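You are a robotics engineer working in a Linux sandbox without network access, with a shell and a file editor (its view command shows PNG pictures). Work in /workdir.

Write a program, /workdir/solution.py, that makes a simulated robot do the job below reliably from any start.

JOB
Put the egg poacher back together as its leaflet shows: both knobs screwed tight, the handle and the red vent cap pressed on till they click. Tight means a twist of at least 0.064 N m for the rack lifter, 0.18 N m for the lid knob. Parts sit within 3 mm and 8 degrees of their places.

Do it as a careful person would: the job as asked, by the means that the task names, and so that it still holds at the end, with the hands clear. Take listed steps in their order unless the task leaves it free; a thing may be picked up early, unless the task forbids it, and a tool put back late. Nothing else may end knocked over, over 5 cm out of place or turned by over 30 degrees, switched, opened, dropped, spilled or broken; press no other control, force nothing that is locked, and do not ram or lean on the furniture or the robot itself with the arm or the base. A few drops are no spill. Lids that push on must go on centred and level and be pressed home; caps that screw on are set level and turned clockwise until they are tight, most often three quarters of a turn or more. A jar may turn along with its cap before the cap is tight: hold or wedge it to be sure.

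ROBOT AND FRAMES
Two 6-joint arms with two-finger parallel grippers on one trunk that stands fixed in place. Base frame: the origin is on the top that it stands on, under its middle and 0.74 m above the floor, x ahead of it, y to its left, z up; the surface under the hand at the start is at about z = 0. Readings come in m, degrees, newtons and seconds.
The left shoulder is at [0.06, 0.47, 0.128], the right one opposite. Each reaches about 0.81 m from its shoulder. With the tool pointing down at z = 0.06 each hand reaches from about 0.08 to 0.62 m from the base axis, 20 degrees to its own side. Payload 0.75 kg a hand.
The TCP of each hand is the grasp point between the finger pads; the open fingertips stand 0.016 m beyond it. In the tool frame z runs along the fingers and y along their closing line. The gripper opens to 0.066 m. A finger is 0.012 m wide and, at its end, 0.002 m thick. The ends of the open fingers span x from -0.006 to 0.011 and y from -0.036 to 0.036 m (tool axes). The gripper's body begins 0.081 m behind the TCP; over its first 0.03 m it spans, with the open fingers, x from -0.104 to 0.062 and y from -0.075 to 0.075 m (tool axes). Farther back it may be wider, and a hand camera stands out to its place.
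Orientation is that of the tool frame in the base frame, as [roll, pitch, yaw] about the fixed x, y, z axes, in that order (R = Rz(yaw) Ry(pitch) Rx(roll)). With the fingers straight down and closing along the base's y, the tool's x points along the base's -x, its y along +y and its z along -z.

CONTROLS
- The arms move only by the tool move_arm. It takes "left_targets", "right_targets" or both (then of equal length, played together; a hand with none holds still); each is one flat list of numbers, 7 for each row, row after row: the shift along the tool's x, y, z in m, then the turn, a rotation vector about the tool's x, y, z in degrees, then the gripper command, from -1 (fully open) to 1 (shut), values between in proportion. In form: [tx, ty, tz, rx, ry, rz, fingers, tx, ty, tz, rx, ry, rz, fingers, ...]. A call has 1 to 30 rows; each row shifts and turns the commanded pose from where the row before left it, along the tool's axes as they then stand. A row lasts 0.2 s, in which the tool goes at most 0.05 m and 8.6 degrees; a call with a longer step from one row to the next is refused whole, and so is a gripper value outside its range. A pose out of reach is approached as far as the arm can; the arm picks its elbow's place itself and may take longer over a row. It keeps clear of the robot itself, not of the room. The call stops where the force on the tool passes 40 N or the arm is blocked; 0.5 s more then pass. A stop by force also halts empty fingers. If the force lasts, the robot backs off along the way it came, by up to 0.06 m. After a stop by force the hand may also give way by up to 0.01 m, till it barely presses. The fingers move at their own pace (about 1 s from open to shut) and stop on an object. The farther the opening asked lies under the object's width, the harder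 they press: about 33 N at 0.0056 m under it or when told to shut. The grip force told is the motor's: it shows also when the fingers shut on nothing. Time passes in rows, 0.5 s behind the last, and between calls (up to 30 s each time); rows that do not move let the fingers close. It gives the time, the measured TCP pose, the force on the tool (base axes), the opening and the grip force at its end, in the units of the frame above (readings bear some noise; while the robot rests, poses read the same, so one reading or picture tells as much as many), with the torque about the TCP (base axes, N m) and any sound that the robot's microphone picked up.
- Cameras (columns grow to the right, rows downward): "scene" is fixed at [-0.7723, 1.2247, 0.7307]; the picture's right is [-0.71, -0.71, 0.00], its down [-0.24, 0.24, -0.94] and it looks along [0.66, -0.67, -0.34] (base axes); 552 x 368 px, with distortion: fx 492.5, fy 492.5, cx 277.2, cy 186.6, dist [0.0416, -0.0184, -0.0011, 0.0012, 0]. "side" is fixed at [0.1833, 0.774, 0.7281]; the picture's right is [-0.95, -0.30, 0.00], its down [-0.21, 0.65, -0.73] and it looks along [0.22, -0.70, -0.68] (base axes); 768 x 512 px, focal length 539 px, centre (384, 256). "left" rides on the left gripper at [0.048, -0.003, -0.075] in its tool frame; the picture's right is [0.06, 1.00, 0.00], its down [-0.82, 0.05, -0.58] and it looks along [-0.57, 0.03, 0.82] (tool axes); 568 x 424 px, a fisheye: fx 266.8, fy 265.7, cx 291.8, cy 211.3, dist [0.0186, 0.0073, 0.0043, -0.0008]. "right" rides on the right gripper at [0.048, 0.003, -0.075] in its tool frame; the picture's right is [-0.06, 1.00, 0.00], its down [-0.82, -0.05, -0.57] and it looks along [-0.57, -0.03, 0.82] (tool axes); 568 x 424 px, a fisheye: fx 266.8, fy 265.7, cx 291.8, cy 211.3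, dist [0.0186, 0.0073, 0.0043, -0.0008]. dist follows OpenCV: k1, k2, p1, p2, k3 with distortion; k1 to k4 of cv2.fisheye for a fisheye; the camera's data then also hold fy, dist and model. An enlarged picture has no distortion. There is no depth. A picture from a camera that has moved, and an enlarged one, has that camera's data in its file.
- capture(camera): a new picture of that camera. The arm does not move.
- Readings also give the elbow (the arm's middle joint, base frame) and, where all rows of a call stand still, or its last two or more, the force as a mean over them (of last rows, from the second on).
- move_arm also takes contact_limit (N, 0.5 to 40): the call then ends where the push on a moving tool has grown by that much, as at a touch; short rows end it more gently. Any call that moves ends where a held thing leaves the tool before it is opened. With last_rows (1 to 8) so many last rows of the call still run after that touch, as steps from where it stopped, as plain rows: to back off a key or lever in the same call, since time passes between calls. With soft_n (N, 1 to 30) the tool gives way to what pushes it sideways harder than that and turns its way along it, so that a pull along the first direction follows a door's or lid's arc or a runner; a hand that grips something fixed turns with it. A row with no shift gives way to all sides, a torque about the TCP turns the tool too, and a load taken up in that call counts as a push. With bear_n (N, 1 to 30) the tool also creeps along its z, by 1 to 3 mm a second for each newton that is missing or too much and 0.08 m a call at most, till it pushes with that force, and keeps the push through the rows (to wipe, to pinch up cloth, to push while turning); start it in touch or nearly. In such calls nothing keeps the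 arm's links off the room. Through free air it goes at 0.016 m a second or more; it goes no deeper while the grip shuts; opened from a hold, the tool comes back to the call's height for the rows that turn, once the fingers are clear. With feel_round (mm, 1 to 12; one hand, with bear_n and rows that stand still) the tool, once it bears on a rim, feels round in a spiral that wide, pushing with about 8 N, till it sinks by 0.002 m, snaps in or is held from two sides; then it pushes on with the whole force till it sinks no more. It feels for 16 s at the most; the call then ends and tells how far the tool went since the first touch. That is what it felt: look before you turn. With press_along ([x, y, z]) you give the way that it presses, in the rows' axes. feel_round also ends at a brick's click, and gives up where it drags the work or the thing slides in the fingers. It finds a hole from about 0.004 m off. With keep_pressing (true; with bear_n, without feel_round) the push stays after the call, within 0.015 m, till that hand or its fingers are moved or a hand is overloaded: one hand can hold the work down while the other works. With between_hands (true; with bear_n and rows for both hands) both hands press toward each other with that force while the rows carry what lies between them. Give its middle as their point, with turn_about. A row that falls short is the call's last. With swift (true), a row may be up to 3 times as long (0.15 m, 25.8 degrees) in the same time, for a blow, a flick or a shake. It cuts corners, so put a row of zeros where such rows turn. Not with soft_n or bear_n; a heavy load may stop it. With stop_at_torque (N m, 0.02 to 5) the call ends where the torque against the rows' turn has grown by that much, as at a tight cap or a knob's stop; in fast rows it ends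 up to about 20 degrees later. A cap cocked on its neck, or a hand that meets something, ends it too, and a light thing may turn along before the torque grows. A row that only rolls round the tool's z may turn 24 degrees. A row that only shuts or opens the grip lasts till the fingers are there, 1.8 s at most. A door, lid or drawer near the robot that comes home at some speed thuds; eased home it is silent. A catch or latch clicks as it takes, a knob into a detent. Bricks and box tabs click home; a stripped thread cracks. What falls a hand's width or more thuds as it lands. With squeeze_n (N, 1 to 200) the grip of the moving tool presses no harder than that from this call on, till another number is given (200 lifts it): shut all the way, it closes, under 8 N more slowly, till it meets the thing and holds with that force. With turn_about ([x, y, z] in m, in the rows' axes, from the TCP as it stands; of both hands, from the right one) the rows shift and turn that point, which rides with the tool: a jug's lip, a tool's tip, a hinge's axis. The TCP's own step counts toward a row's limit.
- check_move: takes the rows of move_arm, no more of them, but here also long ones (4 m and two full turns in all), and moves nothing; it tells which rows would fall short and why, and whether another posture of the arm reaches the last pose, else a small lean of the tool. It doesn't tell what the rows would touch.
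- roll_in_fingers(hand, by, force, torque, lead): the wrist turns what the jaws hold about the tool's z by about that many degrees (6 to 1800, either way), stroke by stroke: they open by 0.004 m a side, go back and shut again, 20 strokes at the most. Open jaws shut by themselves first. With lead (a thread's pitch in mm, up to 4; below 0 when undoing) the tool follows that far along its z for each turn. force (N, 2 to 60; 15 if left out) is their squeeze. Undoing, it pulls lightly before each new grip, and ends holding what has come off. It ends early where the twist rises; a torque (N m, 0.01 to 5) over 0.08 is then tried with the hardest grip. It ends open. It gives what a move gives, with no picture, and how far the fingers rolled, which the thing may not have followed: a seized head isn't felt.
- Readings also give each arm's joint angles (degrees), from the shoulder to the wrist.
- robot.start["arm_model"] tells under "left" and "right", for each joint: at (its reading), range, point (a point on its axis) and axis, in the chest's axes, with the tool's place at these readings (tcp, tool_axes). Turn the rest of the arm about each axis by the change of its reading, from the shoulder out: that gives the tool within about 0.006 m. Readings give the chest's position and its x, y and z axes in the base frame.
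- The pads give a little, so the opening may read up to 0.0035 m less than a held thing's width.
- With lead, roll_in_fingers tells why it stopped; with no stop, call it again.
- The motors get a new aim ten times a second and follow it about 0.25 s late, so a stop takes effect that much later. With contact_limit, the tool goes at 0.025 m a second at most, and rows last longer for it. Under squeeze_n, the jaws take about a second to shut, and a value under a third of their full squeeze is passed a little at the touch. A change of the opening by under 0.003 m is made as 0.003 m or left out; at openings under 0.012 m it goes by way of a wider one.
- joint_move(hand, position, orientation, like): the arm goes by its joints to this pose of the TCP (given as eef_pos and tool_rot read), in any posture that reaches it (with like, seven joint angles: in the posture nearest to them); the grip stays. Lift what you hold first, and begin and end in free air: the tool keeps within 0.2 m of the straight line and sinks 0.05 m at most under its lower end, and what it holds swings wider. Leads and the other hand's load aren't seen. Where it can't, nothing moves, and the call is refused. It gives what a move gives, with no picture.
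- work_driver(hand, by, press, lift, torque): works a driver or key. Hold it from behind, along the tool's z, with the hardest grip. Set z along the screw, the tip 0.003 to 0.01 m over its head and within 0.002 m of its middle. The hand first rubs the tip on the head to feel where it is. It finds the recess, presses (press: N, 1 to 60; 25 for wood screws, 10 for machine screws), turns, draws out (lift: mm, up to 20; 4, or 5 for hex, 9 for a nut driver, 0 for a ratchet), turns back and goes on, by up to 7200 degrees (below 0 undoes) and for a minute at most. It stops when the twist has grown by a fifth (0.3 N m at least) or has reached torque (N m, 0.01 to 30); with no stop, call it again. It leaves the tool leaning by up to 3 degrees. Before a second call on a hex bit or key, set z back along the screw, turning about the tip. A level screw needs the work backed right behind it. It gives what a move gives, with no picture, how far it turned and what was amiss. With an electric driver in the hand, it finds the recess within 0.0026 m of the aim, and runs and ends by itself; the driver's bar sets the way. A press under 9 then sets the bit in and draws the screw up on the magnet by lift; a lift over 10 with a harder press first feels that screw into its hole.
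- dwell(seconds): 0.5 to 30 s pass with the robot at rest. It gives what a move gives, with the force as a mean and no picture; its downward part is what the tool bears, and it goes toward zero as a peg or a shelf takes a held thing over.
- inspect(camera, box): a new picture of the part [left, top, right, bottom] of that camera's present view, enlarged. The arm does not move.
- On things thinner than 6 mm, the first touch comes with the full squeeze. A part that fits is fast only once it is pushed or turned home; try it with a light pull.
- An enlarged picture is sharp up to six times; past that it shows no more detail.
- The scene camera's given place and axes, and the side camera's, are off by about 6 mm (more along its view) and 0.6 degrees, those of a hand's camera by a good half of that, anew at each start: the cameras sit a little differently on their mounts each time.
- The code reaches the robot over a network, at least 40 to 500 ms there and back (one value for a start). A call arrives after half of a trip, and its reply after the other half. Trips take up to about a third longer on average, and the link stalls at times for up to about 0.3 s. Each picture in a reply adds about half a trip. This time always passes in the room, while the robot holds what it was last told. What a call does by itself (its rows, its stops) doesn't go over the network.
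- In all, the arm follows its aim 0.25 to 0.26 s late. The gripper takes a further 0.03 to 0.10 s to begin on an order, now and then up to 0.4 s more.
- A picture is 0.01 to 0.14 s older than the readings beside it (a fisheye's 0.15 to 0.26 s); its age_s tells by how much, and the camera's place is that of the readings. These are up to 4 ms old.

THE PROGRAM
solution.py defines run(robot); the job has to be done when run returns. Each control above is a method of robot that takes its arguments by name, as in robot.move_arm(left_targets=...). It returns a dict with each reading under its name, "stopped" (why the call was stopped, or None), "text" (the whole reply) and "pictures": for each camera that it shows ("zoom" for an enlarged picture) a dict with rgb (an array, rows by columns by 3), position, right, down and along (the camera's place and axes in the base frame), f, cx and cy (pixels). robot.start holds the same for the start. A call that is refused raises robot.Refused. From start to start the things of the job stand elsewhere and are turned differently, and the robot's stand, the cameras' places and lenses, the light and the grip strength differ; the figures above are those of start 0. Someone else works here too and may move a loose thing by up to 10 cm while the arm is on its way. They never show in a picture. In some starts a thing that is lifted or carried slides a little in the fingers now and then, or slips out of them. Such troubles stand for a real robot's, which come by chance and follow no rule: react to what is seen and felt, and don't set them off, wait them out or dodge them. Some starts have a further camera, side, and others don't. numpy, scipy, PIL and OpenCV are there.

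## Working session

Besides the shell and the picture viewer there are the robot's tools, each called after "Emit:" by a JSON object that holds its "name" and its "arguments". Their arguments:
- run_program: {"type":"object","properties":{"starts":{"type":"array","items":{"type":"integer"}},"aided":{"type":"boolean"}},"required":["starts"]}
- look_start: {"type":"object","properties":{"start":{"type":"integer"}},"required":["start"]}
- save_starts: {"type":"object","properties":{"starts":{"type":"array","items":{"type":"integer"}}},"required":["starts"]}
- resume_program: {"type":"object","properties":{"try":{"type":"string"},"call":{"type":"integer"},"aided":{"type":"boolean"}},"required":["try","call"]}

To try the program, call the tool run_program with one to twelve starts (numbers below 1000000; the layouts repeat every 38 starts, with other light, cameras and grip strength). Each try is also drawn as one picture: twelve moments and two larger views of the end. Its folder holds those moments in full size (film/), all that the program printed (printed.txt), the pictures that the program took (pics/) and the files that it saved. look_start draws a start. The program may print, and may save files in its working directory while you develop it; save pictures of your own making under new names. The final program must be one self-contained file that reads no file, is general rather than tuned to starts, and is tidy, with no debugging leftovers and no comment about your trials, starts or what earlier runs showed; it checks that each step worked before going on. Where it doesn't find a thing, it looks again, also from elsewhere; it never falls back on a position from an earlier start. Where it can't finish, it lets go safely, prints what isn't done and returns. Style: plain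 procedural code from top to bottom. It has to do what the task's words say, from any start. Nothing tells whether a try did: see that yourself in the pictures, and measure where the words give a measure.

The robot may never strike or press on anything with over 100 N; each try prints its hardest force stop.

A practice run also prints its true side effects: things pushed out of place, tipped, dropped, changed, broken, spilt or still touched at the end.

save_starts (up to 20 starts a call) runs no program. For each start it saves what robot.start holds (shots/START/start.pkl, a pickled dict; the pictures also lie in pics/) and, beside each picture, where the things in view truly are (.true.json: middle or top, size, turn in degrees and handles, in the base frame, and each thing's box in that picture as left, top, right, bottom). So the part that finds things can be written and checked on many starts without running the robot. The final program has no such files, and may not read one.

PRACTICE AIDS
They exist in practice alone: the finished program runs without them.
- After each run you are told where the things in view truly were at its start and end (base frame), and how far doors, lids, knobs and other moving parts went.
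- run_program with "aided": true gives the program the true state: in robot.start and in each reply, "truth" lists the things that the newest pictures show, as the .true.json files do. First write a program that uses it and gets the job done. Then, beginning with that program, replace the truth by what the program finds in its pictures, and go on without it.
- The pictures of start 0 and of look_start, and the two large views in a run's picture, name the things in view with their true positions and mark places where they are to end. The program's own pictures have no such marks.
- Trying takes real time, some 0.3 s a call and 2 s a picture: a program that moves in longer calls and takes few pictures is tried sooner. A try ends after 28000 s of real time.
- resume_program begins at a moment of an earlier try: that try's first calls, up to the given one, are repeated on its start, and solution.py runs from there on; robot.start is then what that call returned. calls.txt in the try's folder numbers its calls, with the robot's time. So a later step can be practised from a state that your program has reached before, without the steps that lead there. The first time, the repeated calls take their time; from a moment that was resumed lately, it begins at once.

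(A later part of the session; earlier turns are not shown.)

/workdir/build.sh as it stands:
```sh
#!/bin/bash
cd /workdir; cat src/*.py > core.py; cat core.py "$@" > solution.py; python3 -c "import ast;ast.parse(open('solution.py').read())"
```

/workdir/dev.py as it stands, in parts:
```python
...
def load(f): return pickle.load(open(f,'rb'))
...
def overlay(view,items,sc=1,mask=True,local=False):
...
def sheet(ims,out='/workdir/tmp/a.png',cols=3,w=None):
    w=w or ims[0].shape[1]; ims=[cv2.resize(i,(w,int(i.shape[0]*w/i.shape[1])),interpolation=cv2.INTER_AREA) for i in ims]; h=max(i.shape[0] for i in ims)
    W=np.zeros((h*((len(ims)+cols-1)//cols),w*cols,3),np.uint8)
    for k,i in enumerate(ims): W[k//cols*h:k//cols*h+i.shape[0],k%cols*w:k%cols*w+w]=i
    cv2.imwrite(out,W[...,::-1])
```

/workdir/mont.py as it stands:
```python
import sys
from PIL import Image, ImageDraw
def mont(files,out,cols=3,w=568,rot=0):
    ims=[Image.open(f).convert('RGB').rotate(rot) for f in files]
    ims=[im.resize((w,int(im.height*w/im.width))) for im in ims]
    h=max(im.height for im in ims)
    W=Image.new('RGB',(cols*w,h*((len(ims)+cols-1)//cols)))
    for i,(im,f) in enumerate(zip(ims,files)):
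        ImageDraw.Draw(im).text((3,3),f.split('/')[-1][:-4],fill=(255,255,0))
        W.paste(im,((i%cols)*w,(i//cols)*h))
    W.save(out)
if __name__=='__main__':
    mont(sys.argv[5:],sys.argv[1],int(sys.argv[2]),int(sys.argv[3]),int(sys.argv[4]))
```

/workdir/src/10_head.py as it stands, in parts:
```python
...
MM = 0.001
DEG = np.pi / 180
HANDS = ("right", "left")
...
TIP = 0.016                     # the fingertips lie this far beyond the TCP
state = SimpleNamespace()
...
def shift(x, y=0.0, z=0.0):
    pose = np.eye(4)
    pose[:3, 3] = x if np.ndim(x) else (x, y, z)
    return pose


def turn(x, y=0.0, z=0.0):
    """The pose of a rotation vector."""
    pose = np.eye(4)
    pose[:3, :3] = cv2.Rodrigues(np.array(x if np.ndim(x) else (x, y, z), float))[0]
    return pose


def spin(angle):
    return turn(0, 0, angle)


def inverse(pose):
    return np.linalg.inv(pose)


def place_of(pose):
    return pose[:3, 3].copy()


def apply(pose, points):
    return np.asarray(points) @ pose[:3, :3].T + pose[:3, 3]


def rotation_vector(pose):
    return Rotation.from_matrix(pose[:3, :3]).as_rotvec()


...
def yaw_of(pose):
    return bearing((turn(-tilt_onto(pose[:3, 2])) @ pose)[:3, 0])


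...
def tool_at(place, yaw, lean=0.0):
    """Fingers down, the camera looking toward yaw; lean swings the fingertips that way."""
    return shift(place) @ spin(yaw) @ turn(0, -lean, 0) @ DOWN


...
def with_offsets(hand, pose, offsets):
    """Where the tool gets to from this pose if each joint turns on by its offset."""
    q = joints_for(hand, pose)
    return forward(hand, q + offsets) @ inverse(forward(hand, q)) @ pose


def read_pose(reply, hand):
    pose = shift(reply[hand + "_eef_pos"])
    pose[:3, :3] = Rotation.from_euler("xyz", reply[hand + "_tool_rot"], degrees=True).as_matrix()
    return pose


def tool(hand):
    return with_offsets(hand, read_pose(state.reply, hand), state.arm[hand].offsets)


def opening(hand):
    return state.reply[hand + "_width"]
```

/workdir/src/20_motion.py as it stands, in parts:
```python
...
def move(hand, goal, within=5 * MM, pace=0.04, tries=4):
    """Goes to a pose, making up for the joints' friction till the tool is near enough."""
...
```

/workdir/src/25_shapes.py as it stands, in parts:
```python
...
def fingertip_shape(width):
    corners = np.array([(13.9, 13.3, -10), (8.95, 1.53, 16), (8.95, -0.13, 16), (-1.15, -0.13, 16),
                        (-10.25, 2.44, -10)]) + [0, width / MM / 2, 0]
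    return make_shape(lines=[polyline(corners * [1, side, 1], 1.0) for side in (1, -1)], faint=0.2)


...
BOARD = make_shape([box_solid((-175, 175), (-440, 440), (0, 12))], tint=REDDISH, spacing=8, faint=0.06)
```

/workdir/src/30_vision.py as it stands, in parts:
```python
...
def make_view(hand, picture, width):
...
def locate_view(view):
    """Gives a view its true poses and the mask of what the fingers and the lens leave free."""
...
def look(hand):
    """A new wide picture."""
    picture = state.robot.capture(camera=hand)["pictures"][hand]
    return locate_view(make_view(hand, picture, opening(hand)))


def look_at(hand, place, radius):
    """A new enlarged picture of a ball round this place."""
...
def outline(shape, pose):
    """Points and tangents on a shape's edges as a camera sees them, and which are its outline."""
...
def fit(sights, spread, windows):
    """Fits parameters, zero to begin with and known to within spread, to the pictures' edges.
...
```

```bash
cd /workdir && R=runs/006_start0 && python3 mont.py tmp/a.png 3 520 0 $R/lifter_z.png $R/knob_z.png $R/knob2_z.png $R/handle_z.png $R/handle2_z.png $R/tab_z.png $R/tab2_z.png $R/rack_z.png $R/rack2_z.png && python3 mont.py tmp/b.png 3 520 0 $R/pan.png $R/guard_z.png $R/cup_z.png $R/cap_z.png $R/lid_z.png $R/lid2_z.png $R/lid.png $R/rack.png $R/tab.png; ls $R | tail -30; cat lib0.py
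```

```text
lid2_z.png
lid_z.pkl
lid_z.png
lifter.pkl
lifter.png
lifter_z.pkl
lifter_z.png
pan.pkl
pan.png
pan_z.pkl
pan_z.png
pics
printed.txt
rack.pkl
rack.png
rack2.pkl
rack2.png
rack2_z.pkl
rack2_z.png
rack_z.pkl
rack_z.png
solution.py
tab.pkl
tab.png
tab2.pkl
tab2.png
tab2_z.pkl
tab2_z.png
tab_z.pkl
tab_z.png
import numpy as np, time, pickle, os
from scipy.spatial.transform import Rotation as Rot
def pose(r,h):
    return np.array(r[h+'_eef_pos']), Rot.from_euler('xyz', r[h+'_tool_rot'], degrees=True).as_matrix()
def down(yaw=0,pitch=0):
    return Rot.from_euler('z',yaw,degrees=True).as_matrix()@Rot.from_euler('y',pitch,degrees=True).as_matrix()@np.diag([-1.,1,-1])
def rows(p0,R0,p1,R1,g,step=0.04,ang=8,n=None):
    rv=Rot.from_matrix(R0.T@R1).as_rotvec(degrees=True)
    n=n or int(max(1,np.ceil(np.linalg.norm(p1-p0)/step),np.ceil(np.linalg.norm(rv)/ang)))
    out=[];R=R0
    for i in range(n):
        out+=list(R.T@(p1-p0)/n)+list(rv/n)+[g]
        R=R@Rot.from_rotvec(rv/n,degrees=True).as_matrix()
    return [float(x) for x in out]
def brief(r,h):
    return f"t={r['time']} p={r[h+'_eef_pos']} rot={r[h+'_tool_rot']} F={r[h+'_wrist_force']} T={r[h+'_torque']} w={r[h+'_width']} gf={r[h+'_grasp_force']} stop={r['stopped']}"
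class A:
    pass
S=A()
def init(robot):
    S.robot=robot; S.r=robot.start; S.g={'left':-1,'right':-1}; S.n=0
def mv(h,rw,**k):
    for i in range(0,len(rw),210):
        S.r=S.robot.move_arm(**{h+'_targets':rw[i:i+210]},**k)
        if S.r['stopped']: print('STOP',S.r['stopped']);break
    return S.r
def goto(h,p,R,it=1,**k):
    for i in range(it):
        p0,R0=pose(S.r,h)
        mv(h,rows(p0,R0,np.array(p,float),R,S.g[h]),**k)
    return S.r
def grip(h,g,**k):
    S.g[h]=g
    return mv(h,[0,0,0,0,0,0,g],**k)
def save(name,pic,h=None):
    d=dict(pic); d['r']={k:v for k,v in S.r.items() if k not in('pictures','text')}
    pickle.dump(d,open(name+'.pkl','wb'))
    from PIL import Image
    Image.fromarray(pic['rgb']).save(name+'.png')
def cap(h,name):
    r=S.robot.capture(camera=h); save(name,r['pictures'][h]); return r['pictures'][h]
def zoom(h,box,name):
    r=S.robot.inspect(camera=h,box=[float(b) for b in box]); save(name,r['pictures']['zoom']); return r['pictures']['zoom']
def proj(pic,P):
    P=np.atleast_2d(P)-pic['position']
    x,y,z=P@pic['right'],P@pic['down'],P@pic['along']
    if pic.get('model')=='fisheye':
        r=np.hypot(x,y)+1e-12; th=np.arctan2(r,z); k=pic['dist']
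        d=th*(1+k[0]*th**2+k[1]*th**4+k[2]*th**6+k[3]*th**8)/r
        return np.c_[pic['f']*x*d+pic['cx'],pic['fy']*y*d+pic['cy']]
    return np.c_[pic['f']*x/z+pic['cx'],pic['f']*y/z+pic['cy']]
def truth(name):
    return [t for t in S.robot.start['truth'] if t['name']==name]
def ik(h,p,R):
    s=1 if h=='left' else -1
    w=np.array(p)-0.1998*R[:,2]-np.array([0.06,0.47*s,0.128])
    r=np.hypot(w[0],w[1]); d=np.linalg.norm(w)
    if d>0.6058: return d,None
    a=np.degrees(np.arctan2(r,w[2])-np.arccos((0.30585**2+d*d-0.09)/(2*0.30585*d)))-11.22
    return d,a
def Rz(a): c,s=np.cos(a),np.sin(a); return np.array([[c,-s,0],[s,c,0],[0,0,1]])
def Ry(a): c,s=np.cos(a),np.sin(a); return np.array([[c,0,s],[0,1,0],[-s,0,c]])
SH={'left':np.array([.06,.47,.128]),'right':np.array([.06,-.47,.128])}
def FK(h,q):
    A=Rz(q[0])@Ry(q[1]); B=A@Ry(q[2]); R=B@Rz(q[3])@Ry(q[4])@Rz(q[5])
    return SH[h]+.30585*A[:,2]+.3*B[:,2]+.1998*R[:,2],R
def IK(h,p,R):
    w=p-.1998*R[:,2]-SH[h]; d=min(np.linalg.norm(w),.6058)
    q0=np.arctan2(w[1],w[0]); q1=np.arctan2(np.hypot(w[0],w[1]),w[2])-np.arccos((.30585**2+d*d-.09)/(2*.30585*d))
    q2=np.arccos((d*d-.30585**2-.09)/(2*.30585*.3)); M=(Rz(q0)@Ry(q1+q2)).T@R
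    return np.array([q0,q1,q2,np.arctan2(M[1,2],M[0,2]),np.arccos(M[2,2]),np.arctan2(M[2,1],-M[2,0])])
```

View /workdir/tmp/a.png

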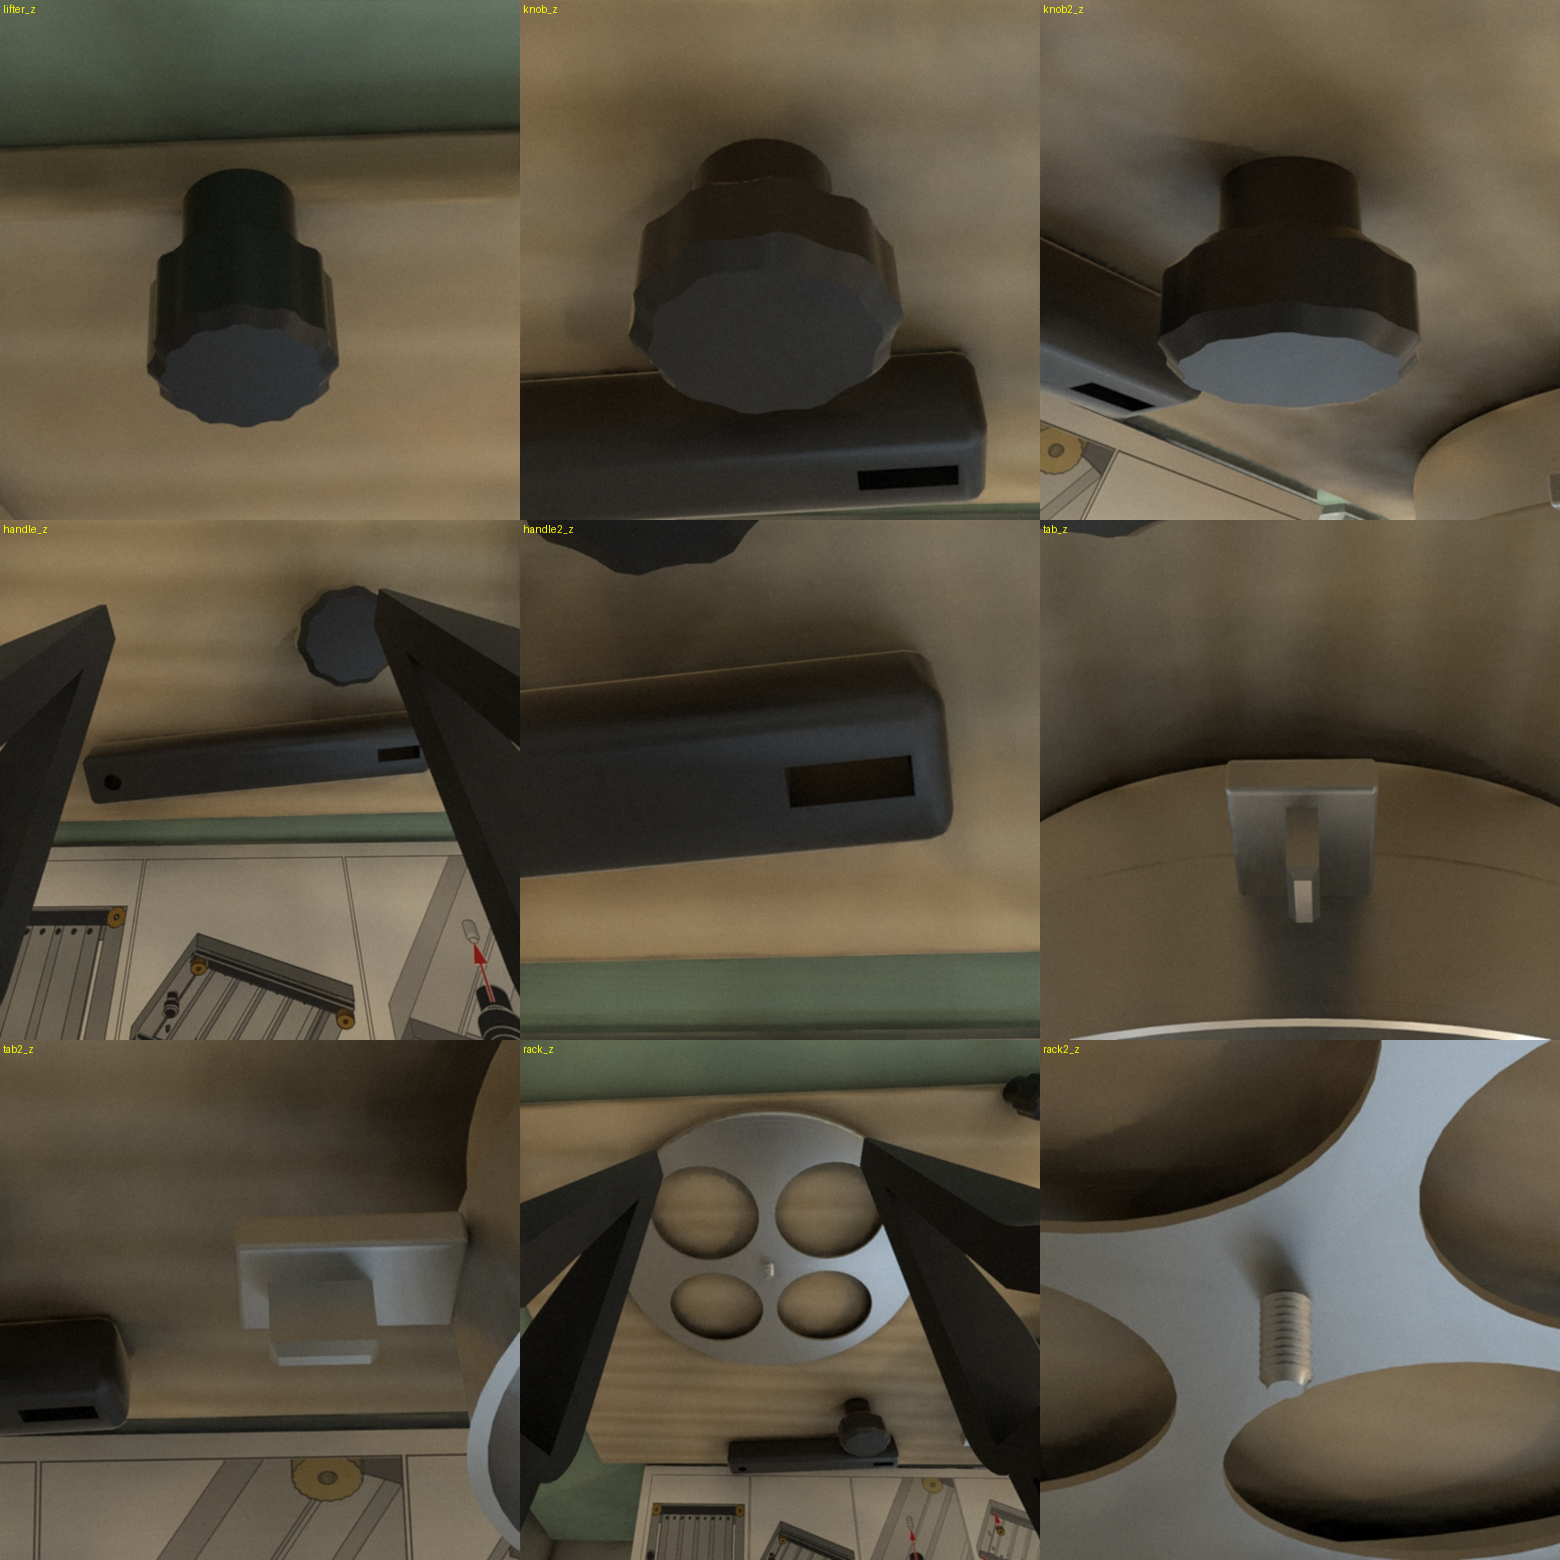

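View /workdir/tmp/b.png

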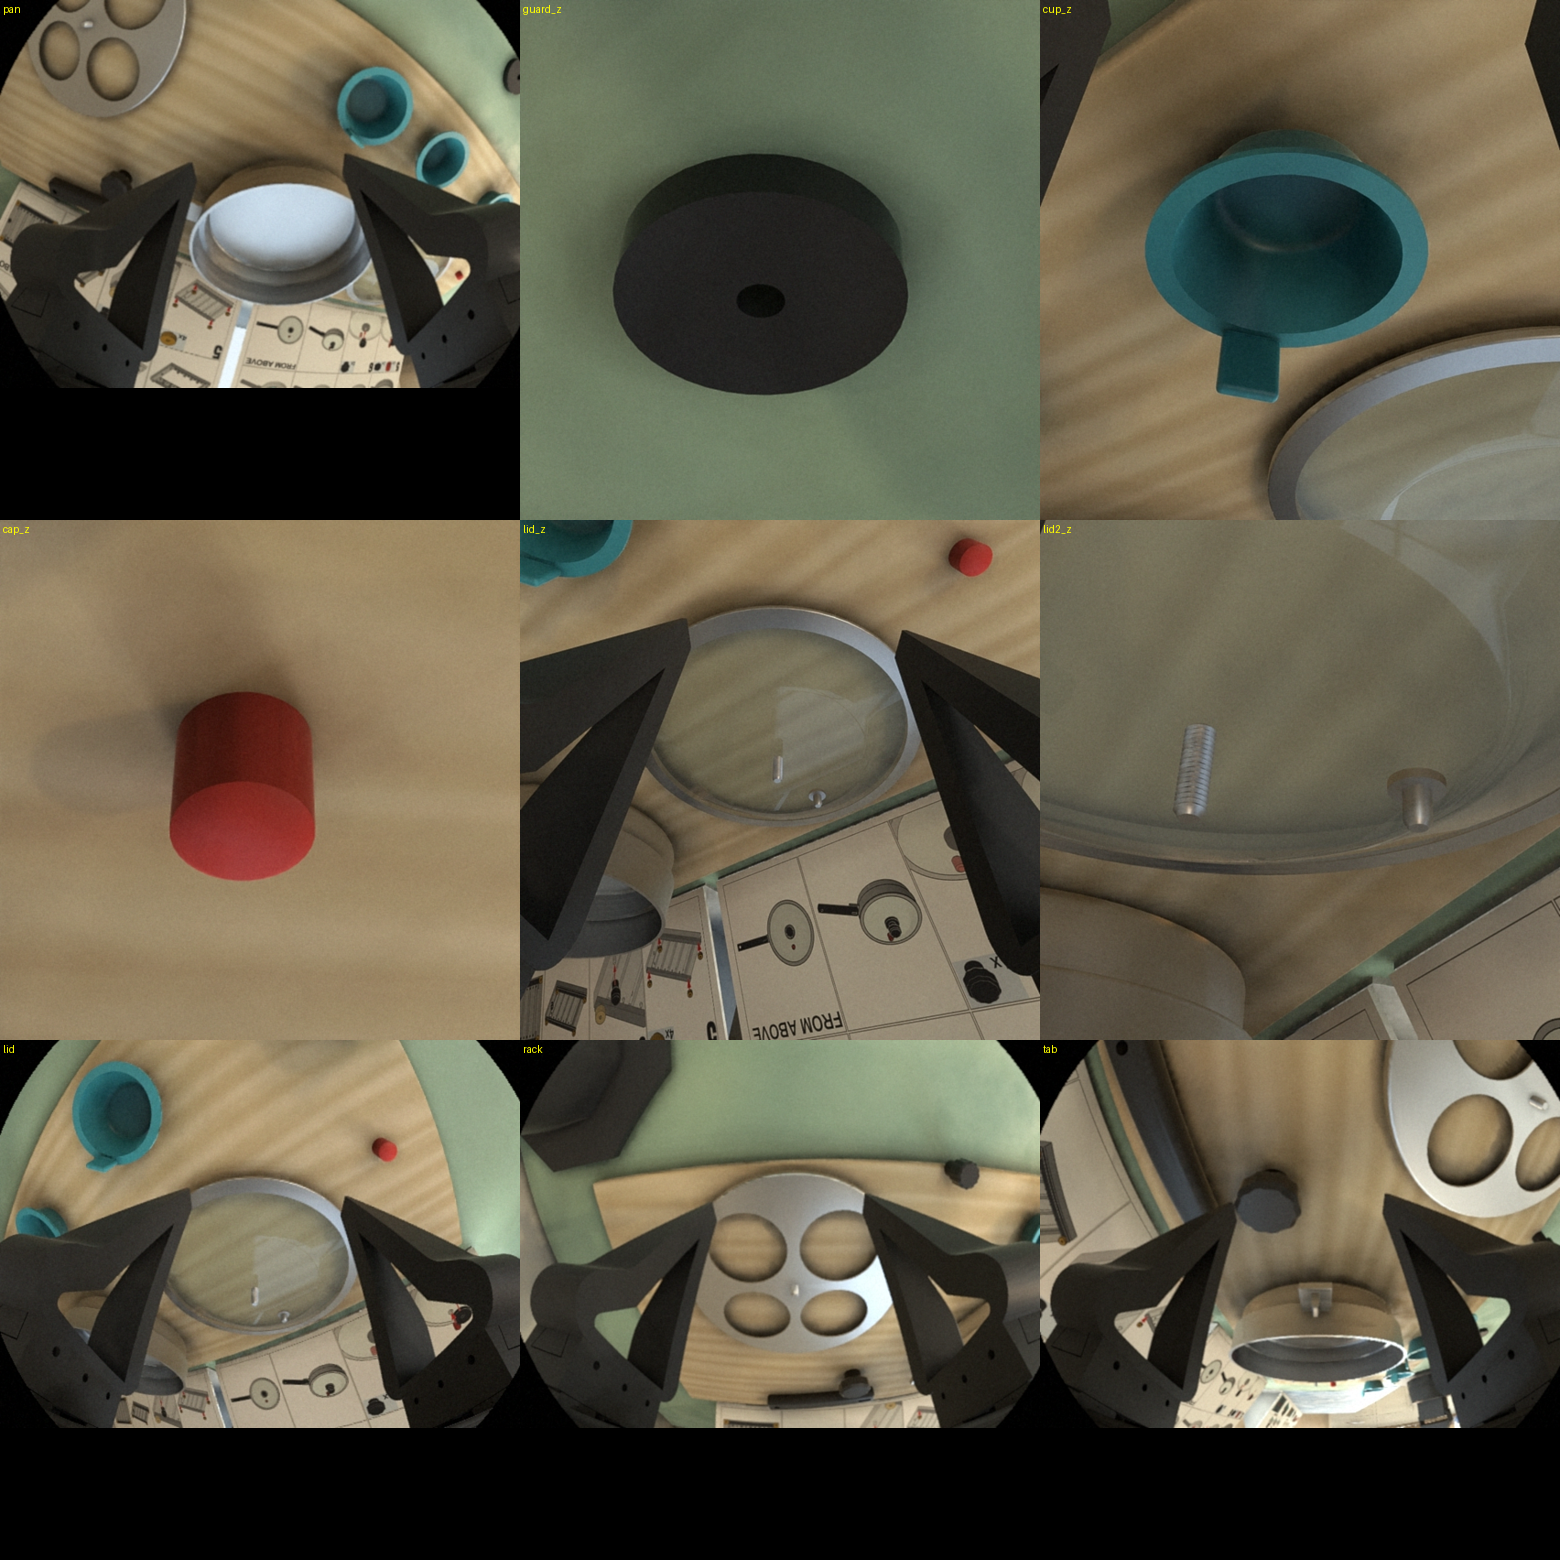

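```bash
cd /workdir && cat > src/40_calib.py <<'EOF'
# ---------------------------------------------------------------- calibration

SURVEY = [(0.30, 0.07, 0.22, 0), (0.30, 0.07, 0.22, 90), (0.27, 0.16, 0.26, 180), (0.17, 0.12, 0.24, 45),
          (0.25, 0.20, 0.25, -90), (0.39, 0.25, 0.24, 0), (0.37, 0.40, 0.23, 90)]
SIDE = {"left": 1, "right": -1}


def begin(robot):
    state.robot, state.reply, state.arm = robot, robot.start, {}
    for hand in HANDS:
        lens = make_view(hand, robot.start["pictures"][hand], opening(hand))
        mount = inverse(read_pose(robot.start, hand)) @ lens.read_camera
        state.arm[hand] = SimpleNamespace(offsets=np.zeros(6), grip=-1.0, lens=lens,
                                          read_mount=mount, mount=mount)
    state.board = shift(0.35, 0, 0)


def survey_pose(hand, x, y, z, yaw):
    return tool_at((x, SIDE[hand] * y, z), -SIDE[hand] * yaw * DEG)


def park(hand):
    move(hand, survey_pose(hand, *SURVEY[-1]), tries=1)


def survey(hand):
    """Wide pictures of this arm's half of the table; the arm ends parked."""
    views = []
    for stop in SURVEY:
        move(hand, survey_pose(hand, *stop), tries=1)
        views.append(look(hand))
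    return views


def calibrate_mount(hand, views):
    """Finds where the camera sits on the hand from the outline of the fingertips."""
    arm = state.arm[hand]
    for view in views:
        view.free = np.ones_like(view.free)

    def sights(x):
        return [(v, fingertip_shape(v.width), inverse(shift(start + x) @ arm.mount)) for v in views]

    best = (-1, None)
    for start in 4 * MM * np.array([(x, y, 0) for x in (0, -1, 1) for y in (0, -1, 1)]):
        x, share = fit(sights, [4 * MM] * 3, MM * np.array([4, 3, 2, 1, 0.5, 0.5]))
        if share > best[0] + 0.02:
            best = (share, start + x)
    arm.mount = shift(best[1]) @ arm.mount
    return best[0]


def calibrate_joints(views, board):
    """Fits both arms' zero errors, the cameras' aim and the board's pose to the board's outline."""
    read_tools = [view.read_camera @ inverse(state.arm[view.hand].read_mount) for view in views]

    def unpack(x):
        arms = {}
        for hand, part in zip(HANDS, (x[:9], x[9:18])):
            mount = state.arm[hand].mount
            tip = shift(apply(inverse(mount), [0.004, 0, TIP]))
            arms[hand] = (part[:6], mount @ tip @ turn(part[6:]) @ inverse(tip))
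        return arms, board @ shift(x[18], x[19]) @ spin(x[20])

    def sights(x):
        arms, pose = unpack(x)
        return [(v, BOARD, inverse(with_offsets(v.hand, read, arms[v.hand][0]) @ arms[v.hand][1]) @ pose)
                for v, read in zip(views, read_tools)]

    spread = [*DEG * np.array([1, 0.7, 0.7, 3, 3, 3, 0.4, 0.4, 0.4] * 2), 0.02, 0.04, 2 * DEG]
    x, share = fit(sights, spread, MM * np.array([70, 60, 45, 30, 20, 12, 8, 5, 3, 2, 2]))
    return (share, *unpack(x))


EOF
cat > tmp/d_survey.py <<'EOF'
import pickle
def slim(v):
    d=dict(vars(v)); d.pop('image'); d.pop('free',None); return d
def run(robot):
    begin(robot)
    park('left')
    out={'views':[], 'tips':[]}
    for hand in HANDS:
        out['views']+= [slim(v) for v in survey(hand)]
        out['tips'].append(slim(look_at(hand, apply(tool(hand),[0.004,0,0.008]),0.05)))
    out['start']={k:v for k,v in robot.start.items()}
    pickle.dump(out,open('survey.pkl','wb'))
    print(state.reply['time'])
EOF
./build.sh tmp/d_survey.py
```

```text
(no output)
```

Emit:
{"name": "run_program", "arguments": {"starts": [0,2,9,14], "aided": true}}

```text
start 0: the program ran to its end; ended at 54 s after 31 calls; force stops 0; side effects: none; picture: runs/011_start0/film.png
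truly, at the start (base frame, m): poacher pan middle [0.405, -0.031, 0.041], turned -89.0 degrees; poacher rack middle [0.278, -0.282, 0.022], turned -89.0 degrees; poaching cup middle [0.252, 0.402, 0.034], turned -97.0 degrees; poaching cup middle [0.231, 0.238, 0.034], turned -145.0 degrees; poaching cup middle [0.234, 0.079, 0.034], turned -64.0 degrees; poaching cup middle [0.235, -0.023, 0.034], turned -99.0 degrees; poacher lid middle [0.407, 0.22, 0.032], turned -89.0 degrees; finger guard middle [0.086, 0.125, 0.004], turned -68.0 degrees; rack lifter middle [0.178, -0.159, 0.024], turned -138.0 degrees; lid knob middle [0.432, -0.211, 0.027], turned -14.0 degrees; vent cap middle [0.363, 0.37, 0.02], turned 9.0 degrees; poacher handle middle [0.489, -0.248, 0.021], turned -85.0 degrees; poacher board middle [0.35, -0.016, 0.006], turned -89.0 degrees; egg poacher leaflet middle [0.644, 0.235, 0.133], turned -90.0 degrees; grease filter leaflet middle [0.644, -0.205, 0.133], turned -90.0 degrees
truly, at the end (base frame, m): poacher pan middle [0.405, -0.031, 0.041], turned -89.0 degrees; poacher rack middle [0.278, -0.282, 0.022], turned -89.0 degrees; poaching cup middle [0.252, 0.402, 0.034], turned -97.0 degrees; poaching cup middle [0.231, 0.238, 0.034], turned -145.0 degrees; poaching cup middle [0.234, 0.079, 0.034], turned -64.0 degrees; poaching cup middle [0.235, -0.023, 0.034], turned -99.0 degrees; poacher lid middle [0.407, 0.22, 0.032], turned -89.0 degrees; finger guard middle [0.086, 0.125, 0.004], turned -68.0 degrees; rack lifter middle [0.178, -0.159, 0.024], turned -138.0 degrees; lid knob middle [0.432, -0.211, 0.027], turned -14.0 degrees; vent cap middle [0.363, 0.37, 0.02], turned 9.0 degrees; poacher handle middle [0.489, -0.248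, 0.021], turned -85.0 degrees; egg poacher leaflet middle [0.644, 0.235, 0.133], turned -90.0 degrees; grease filter leaflet middle [0.644, -0.205, 0.133], turned -90.0 degrees; poacher board middle [0.35, -0.016, 0.006], turned -89.0 degrees
53.1

start 2: the program ran to its end; ended at 68 s after 31 calls; force stops 0; side effects: none; picture: runs/011_start2/film.png
truly, at the start (base frame, m): poacher pan middle [0.405, -0.001, 0.041], turned -90.0 degrees; poacher rack middle [0.267, -0.318, 0.022], turned 136.0 degrees; poaching cup middle [0.155, 0.343, 0.027], turned -72.0 degrees; poaching cup middle [0.235, 0.213, 0.034], turned -125.0 degrees; poaching cup middle [0.122, -0.068, 0.022], turned 152.0 degrees; poaching cup middle [0.131, 0.087, 0.022], turned 1.0 degrees; poacher lid middle [0.41, 0.25, 0.032], turned -90.0 degrees; finger guard middle [0.205, -0.08, 0.016], turned -90.0 degrees; rack lifter middle [0.256, -0.131, 0.024], turned -180.0 degrees; lid knob middle [0.49, -0.13, 0.027], turned -90.0 degrees; vent cap middle [0.342, 0.414, 0.02], turned -139.0 degrees; poacher handle middle [0.48, -0.261, 0.021], turned -90.0 degrees; poacher board middle [0.35, 0.015, 0.006], turned -90.0 degrees; grease filter leaflet middle [0.644, -0.205, 0.133], turned -90.0 degrees; egg poacher leaflet middle [0.644, 0.235, 0.133], turned -90.0 degrees
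truly, at the end (base frame, m): poacher pan middle [0.405, -0.001, 0.041], turned -90.0 degrees; poacher rack middle [0.267, -0.318, 0.022], turned 136.0 degrees; poaching cup middle [0.155, 0.343, 0.027], turned -72.0 degrees; poaching cup middle [0.235, 0.213, 0.034], turned -125.0 degrees; poaching cup middle [0.122, -0.068, 0.022], turned 152.0 degrees; poaching cup middle [0.131, 0.087, 0.022], turned 1.0 degrees; poacher lid middle [0.41, 0.25, 0.032], turned -90.0 degrees; finger guard middle [0.205, -0.08, 0.016], turned -90.0 degrees; rack lifter middle [0.256, -0.131, 0.024], turned -180.0 degrees; lid knob middle [0.49, -0.13, 0.027], turned -90.0 degrees; vent cap middle [0.342, 0.414, 0.02], turned -139.0 degrees; poacher handle middle [0.48, -0.261, 0.021], turned -90.0 degrees; egg poacher leaflet middle [0.644, 0.235, 0.133], turned -90.0 degrees; grease filter leaflet middle [0.644, -0.205, 0.133], turned -90.0 degrees; poacher board middle [0.35, 0.015, 0.006], turned -90.0 degrees
65.9

start 9: the program ran to its end; ended at 55 s after 31 calls; force stops 0; side effects: none; picture: runs/011_start9/film.png
truly, at the start (base frame, m): poacher pan middle [0.405, -0.051, 0.041], turned -90.0 degrees; poacher rack middle [0.275, -0.3, 0.022], turned -90.0 degrees; poaching cup middle [0.207, 0.311, 0.034], turned -25.0 degrees; poaching cup middle [0.235, 0.163, 0.034], turned -125.0 degrees; poaching cup middle [0.129, -0.006, 0.022], turned -78.0 degrees; poaching cup middle [0.235, -0.041, 0.034], turned -100.0 degrees; poacher lid middle [0.41, 0.2, 0.032], turned -90.0 degrees; finger guard middle [0.205, -0.13, 0.016], turned -90.0 degrees; rack lifter middle [0.11, -0.179, 0.012], turned 179.0 degrees; lid knob middle [0.424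, -0.27, 0.027], turned 125.0 degrees; vent cap middle [0.287, 0.356, 0.02], turned -125.0 degrees; poacher handle middle [0.48, -0.311, 0.021], turned -90.0 degrees; poacher board middle [0.35, -0.035, 0.006], turned -90.0 degrees; egg poacher leaflet middle [0.644, 0.185, 0.133], turned -90.0 degrees; grease filter leaflet middle [0.644, -0.255, 0.133], turned -90.0 degrees
truly, at the end (base frame, m): poacher pan middle [0.405, -0.051, 0.041], turned -90.0 degrees; poacher rack middle [0.275, -0.3, 0.022], turned -90.0 degrees; poaching cup middle [0.207, 0.311, 0.034], turned -25.0 degrees; poaching cup middle [0.235, 0.163, 0.034], turned -125.0 degrees; poaching cup middle [0.129, -0.006, 0.022], turned -78.0 degrees; poaching cup middle [0.235, -0.041, 0.034], turned -100.0 degrees; poacher lid middle [0.41, 0.2, 0.032], turned -90.0 degrees; finger guard middle [0.205, -0.13, 0.016], turned -90.0 degrees; rack lifter middle [0.11, -0.179, 0.012], turned 179.0 degrees; lid knob middle [0.424, -0.27, 0.027], turned 125.0 degrees; vent cap middle [0.287, 0.356, 0.02], turned -125.0 degrees; poacher handle middle [0.48, -0.311, 0.021], turned -90.0 degrees; grease filter leaflet middle [0.644, -0.255, 0.133], turned -90.0 degrees; egg poacher leaflet middle [0.644, 0.185, 0.133], turned -90.0 degrees; poacher board middle [0.35, -0.035, 0.006], turned -90.0 degrees
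54.4

start 14: the program ran to its end; ended at 52 s after 31 calls; force stops 0; side effects: none; picture: runs/011_start14/film.png
truly, at the start (base frame, m): poacher pan middle [0.405, -0.001, 0.041], turned -90.0 degrees; poacher rack middle [0.275, -0.25, 0.022], turned -90.0 degrees; poaching cup middle [0.156, 0.319, 0.028], turned -65.0 degrees; poaching cup middle [0.235, 0.213, 0.034], turned -125.0 degrees; poaching cup middle [0.122, 0.087, 0.022], turned 65.0 degrees; poaching cup middle [0.235, 0.009, 0.034], turned -100.0 degrees; poacher lid middle [0.425, 0.336, 0.032], turned 179.0 degrees; finger guard middle [0.088, -0.043, 0.004], turned -65.0 degrees; rack lifter middle [0.199, -0.131, 0.024], turned -171.0 degrees; lid knob middle [0.41, -0.182, 0.027], turned 108.0 degrees; vent cap middle [0.282, 0.468, 0.008], turned -31.0 degrees; poacher handle middle [0.47, -0.339, 0.021], turned -74.0 degrees; poacher board middle [0.35, 0.015, 0.006], turned -90.0 degrees; grease filter leaflet middle [0.644, -0.205, 0.133], turned -90.0 degrees; egg poacher leaflet middle [0.644, 0.235, 0.133], turned -90.0 degrees
truly, at the end (base frame, m): poacher pan middle [0.405, -0.001, 0.041], turned -90.0 degrees; poacher rack middle [0.275, -0.25, 0.022], turned -90.0 degrees; poaching cup middle [0.156, 0.319, 0.028], turned -65.0 degrees; poaching cup middle [0.235, 0.213, 0.034], turned -125.0 degrees; poaching cup middle [0.122, 0.087, 0.022], turned 65.0 degrees; poaching cup middle [0.235, 0.009, 0.034], turned -100.0 degrees; poacher lid middle [0.425, 0.336, 0.032], turned 179.0 degrees; finger guard middle [0.088, -0.043, 0.004], turned -65.0 degrees; rack lifter middle [0.199, -0.131, 0.024], turned -171.0 degrees; lid knob middle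 [0.41, -0.182, 0.027], turned 108.0 degrees; vent cap middle [0.282, 0.468, 0.008], turned -31.0 degrees; poacher handle middle [0.47, -0.339, 0.021], turned -74.0 degrees; egg poacher leaflet middle [0.644, 0.235, 0.133], turned -90.0 degrees; grease filter leaflet middle [0.644, -0.205, 0.133], turned -90.0 degrees; poacher board middle [0.35, 0.015, 0.006], turned -90.0 degrees
52.1
```

```bash
cd /workdir && cat >> dev.py <<'EOF'
def unslim(d):
    v=SimpleNamespace(**d); v.image=cv2.GaussianBlur(np.sqrt(v.rgb.astype(np.float32) + 8), (0, 0), 0.7); return v
def load_survey(d,verbose=False):
    S=load(d+'/survey.pkl'); begin(SimpleNamespace(start=S['start']))
    V=[unslim(v) for v in S['views']]; T=[unslim(v) for v in S['tips']]
    sh=[calibrate_mount(h,[v for v in V[::2]+T if v.hand==h]) for h in HANDS]
    V=[locate_view(v) for v in V]
    share,arms,board=calibrate_joints(V,state.board)
    for h in HANDS: state.arm[h].offsets,state.arm[h].mount=arms[h]
    state.board=board
    if verbose:
        print(d,np.array(sh),round(share,2),place_of(board)/MM,round(yaw_of(board)/DEG,2))
        for h in HANDS: a=state.arm[h]; print('  ',h,a.offsets/DEG,(place_of(a.mount)-place_of(a.read_mount))/MM,rotation_vector(a.mount@inverse(a.read_mount))/DEG)
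    return [locate_view(v) for v in V],[locate_view(v) for v in T],S['start'].get('truth')
EOF
cat > tmp/t2.py <<'EOF'
import sys; sys.path.insert(0,'/workdir')
from dev import *
for s in (0,2,9,14):
    t=time.time(); V,T,tr=load_survey(f'runs/011_start{s}',True); print(time.time()-t)
sheet([overlay(v,[(BOARD,state.board)]) for v in V]+[overlay(v,[(fingertip_shape(v.width),v.tool)])[:424] for v in T],cols=4,w=480)
EOF
python3 tmp/t2.py
```

```text
Traceback (most recent call last):
  File "/workdir/tmp/t2.py", line 4, in <module>
    t=time.time(); V,T,tr=load_survey(f'runs/011_start{s}',True); print(time.time()-t)
                          ~~~~~~~~~~~^^^^^^^^^^^^^^^^^^^^^^^^^^^
  File "/workdir/dev.py", line 34, in load_survey
    sh=[calibrate_mount(h,[v for v in V[::2]+T if v.hand==h]) for h in HANDS]
        ~~~~~~~~~~~~~~~^^^^^^^^^^^^^^^^^^^^^^^^^^^^^^^^^^^^^^
  File "/workdir/core.py", line 521, in calibrate_mount
    view.free = np.ones_like(view.free)
                             ^^^^^^^^^
AttributeError: 'types.SimpleNamespace' object has no attribute 'free'
```

View /workdir/tmp/a.png

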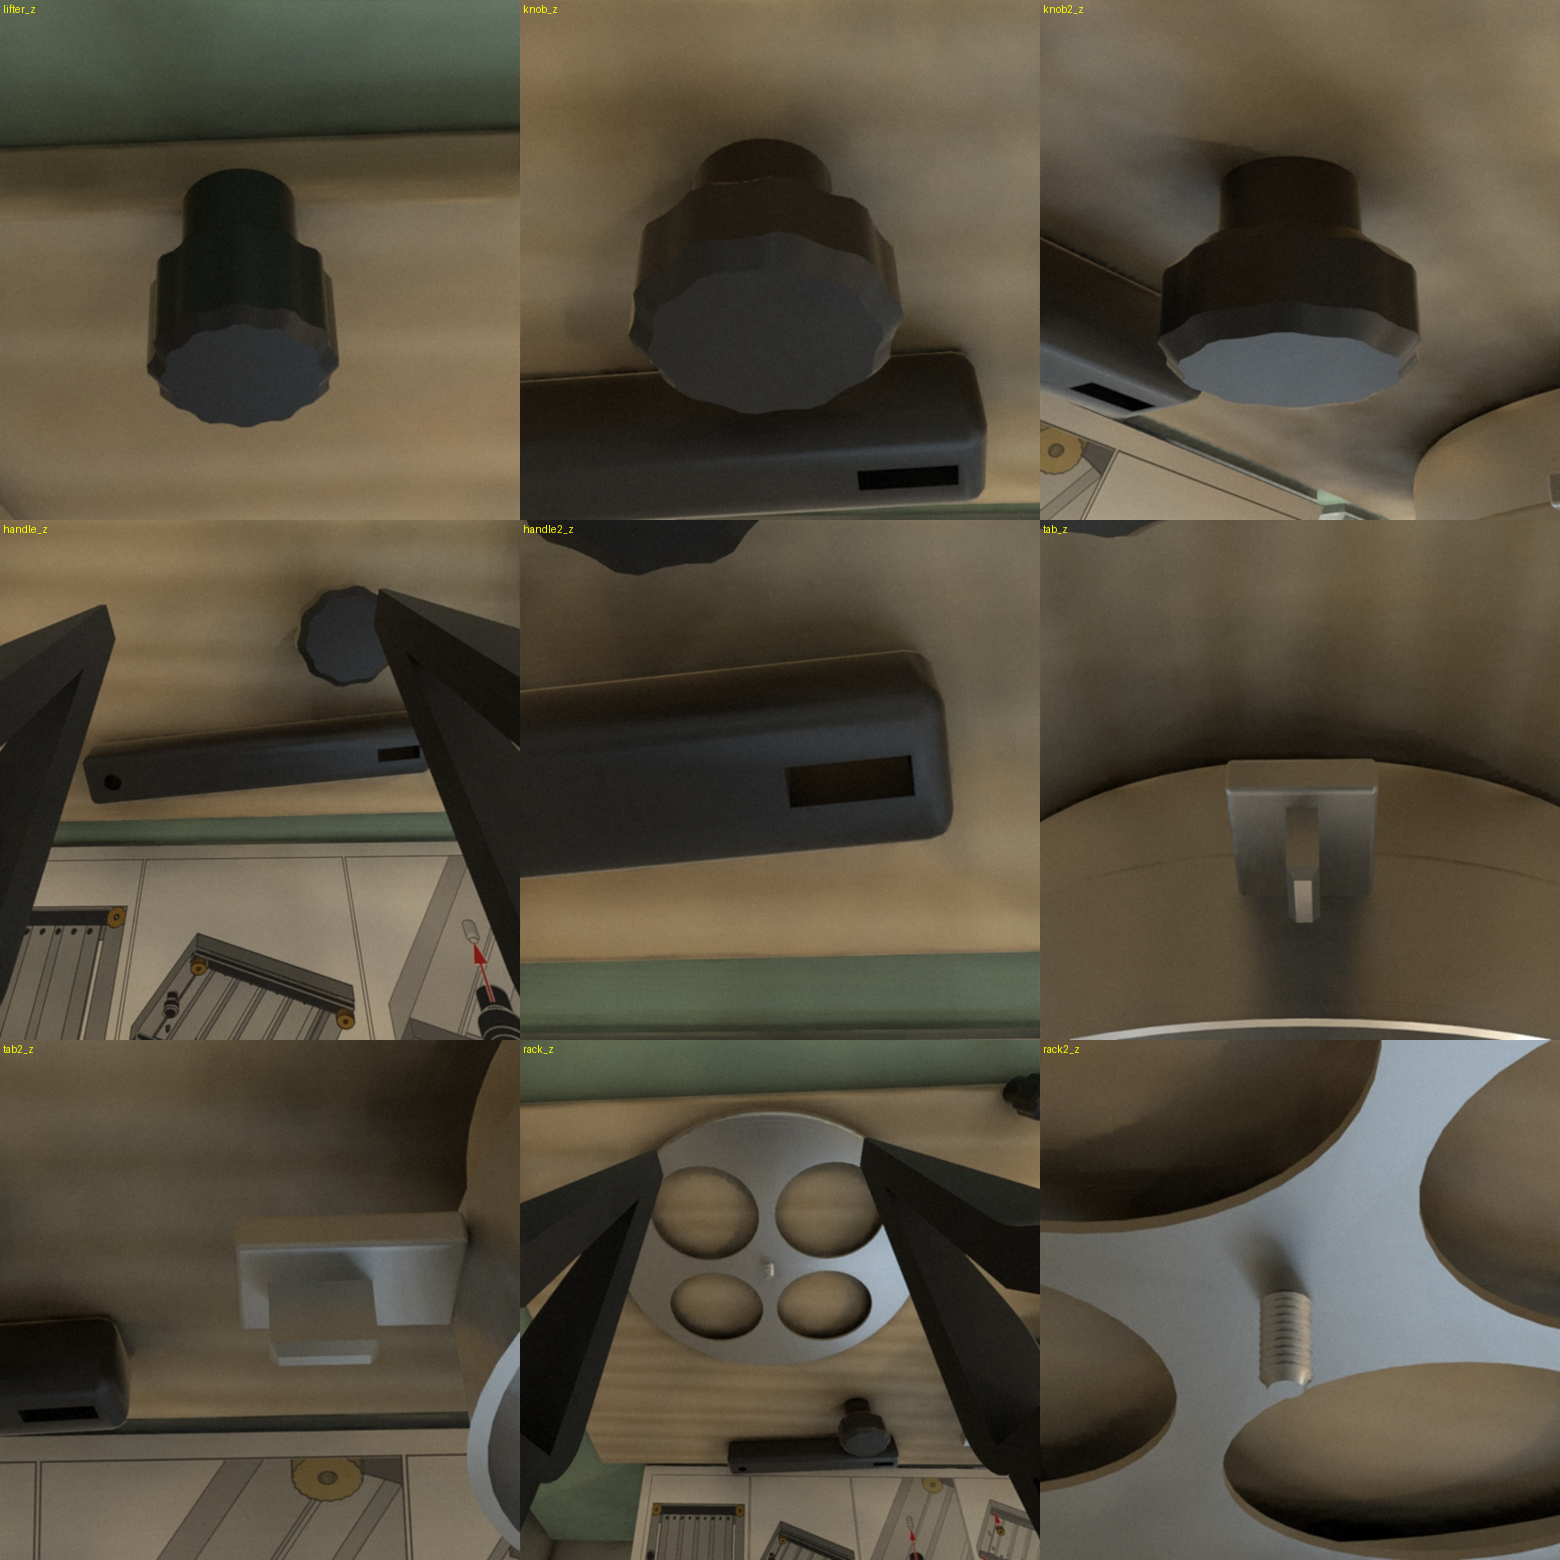

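```bash
cd /workdir && sed -i 's/view.free = np.ones_like(view.free)/view.free = np.ones(view.rgb.shape[:2], bool)/' src/40_calib.py && ./build.sh tmp/d_survey.py && python3 tmp/t2.py
```

```text
runs/011_start0 [0.93 0.87] 0.63 [342.47 -17.4    0.  ] 0.76
   right [ 0.6  -0.42  0.41 -0.71 -0.2  -0.13] [ 5.63  0.19 -1.11] [ 0.12  0.27 -0.  ]
   left [-0.82 -0.5   0.48  0.66  0.8  -2.81] [ 2.81 -0.64  0.59] [-0.43  0.05 -0.05]
1.7884020805358887
runs/011_start2 [0.64 0.91] 0.8 [349.17   9.63   0.  ] -0.69
   right [-0.42 -0.18 -0.08 -0.67  1.61  2.06] [-4.04 -2.85  5.69] [ 0.04 -0.44  0.02]
   left [ 1.29 -0.26 -0.13 -5.36 -1.06 -1.43] [ 6.1  -2.93 -3.38] [-0.42 -0.45 -0.1 ]
1.7886502742767334
runs/011_start9 [0.92 0.73] 0.78 [351.32 -36.59   0.  ] -0.02
   right [-0.96 -0.35 -0.21  2.07  0.55  0.43] [-1.7  -3.73  6.11] [ 0.03 -0.17 -0.04]
   left [ 1.16  0.09 -0.59 -3.17  0.37  0.79] [ 4.32 -3.85  1.23] [-0.19 -0.42  0.02]
1.7823824882507324
runs/011_start14 [0.7  0.95] 0.48 [339.27  14.72   0.  ] 0.93
   right [ 1.77  0.32 -0.41 -2.48  1.48  2.25] [-1.83 -0.07  6.83] [-0.42 -0.14  0.04]
   left [ 0.11  0.03 -0.27 -0.31  3.18 -1.32] [ 0.98 -0.43 -0.65] [-0.42  0.09 -0.02]
1.778486967086792
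```

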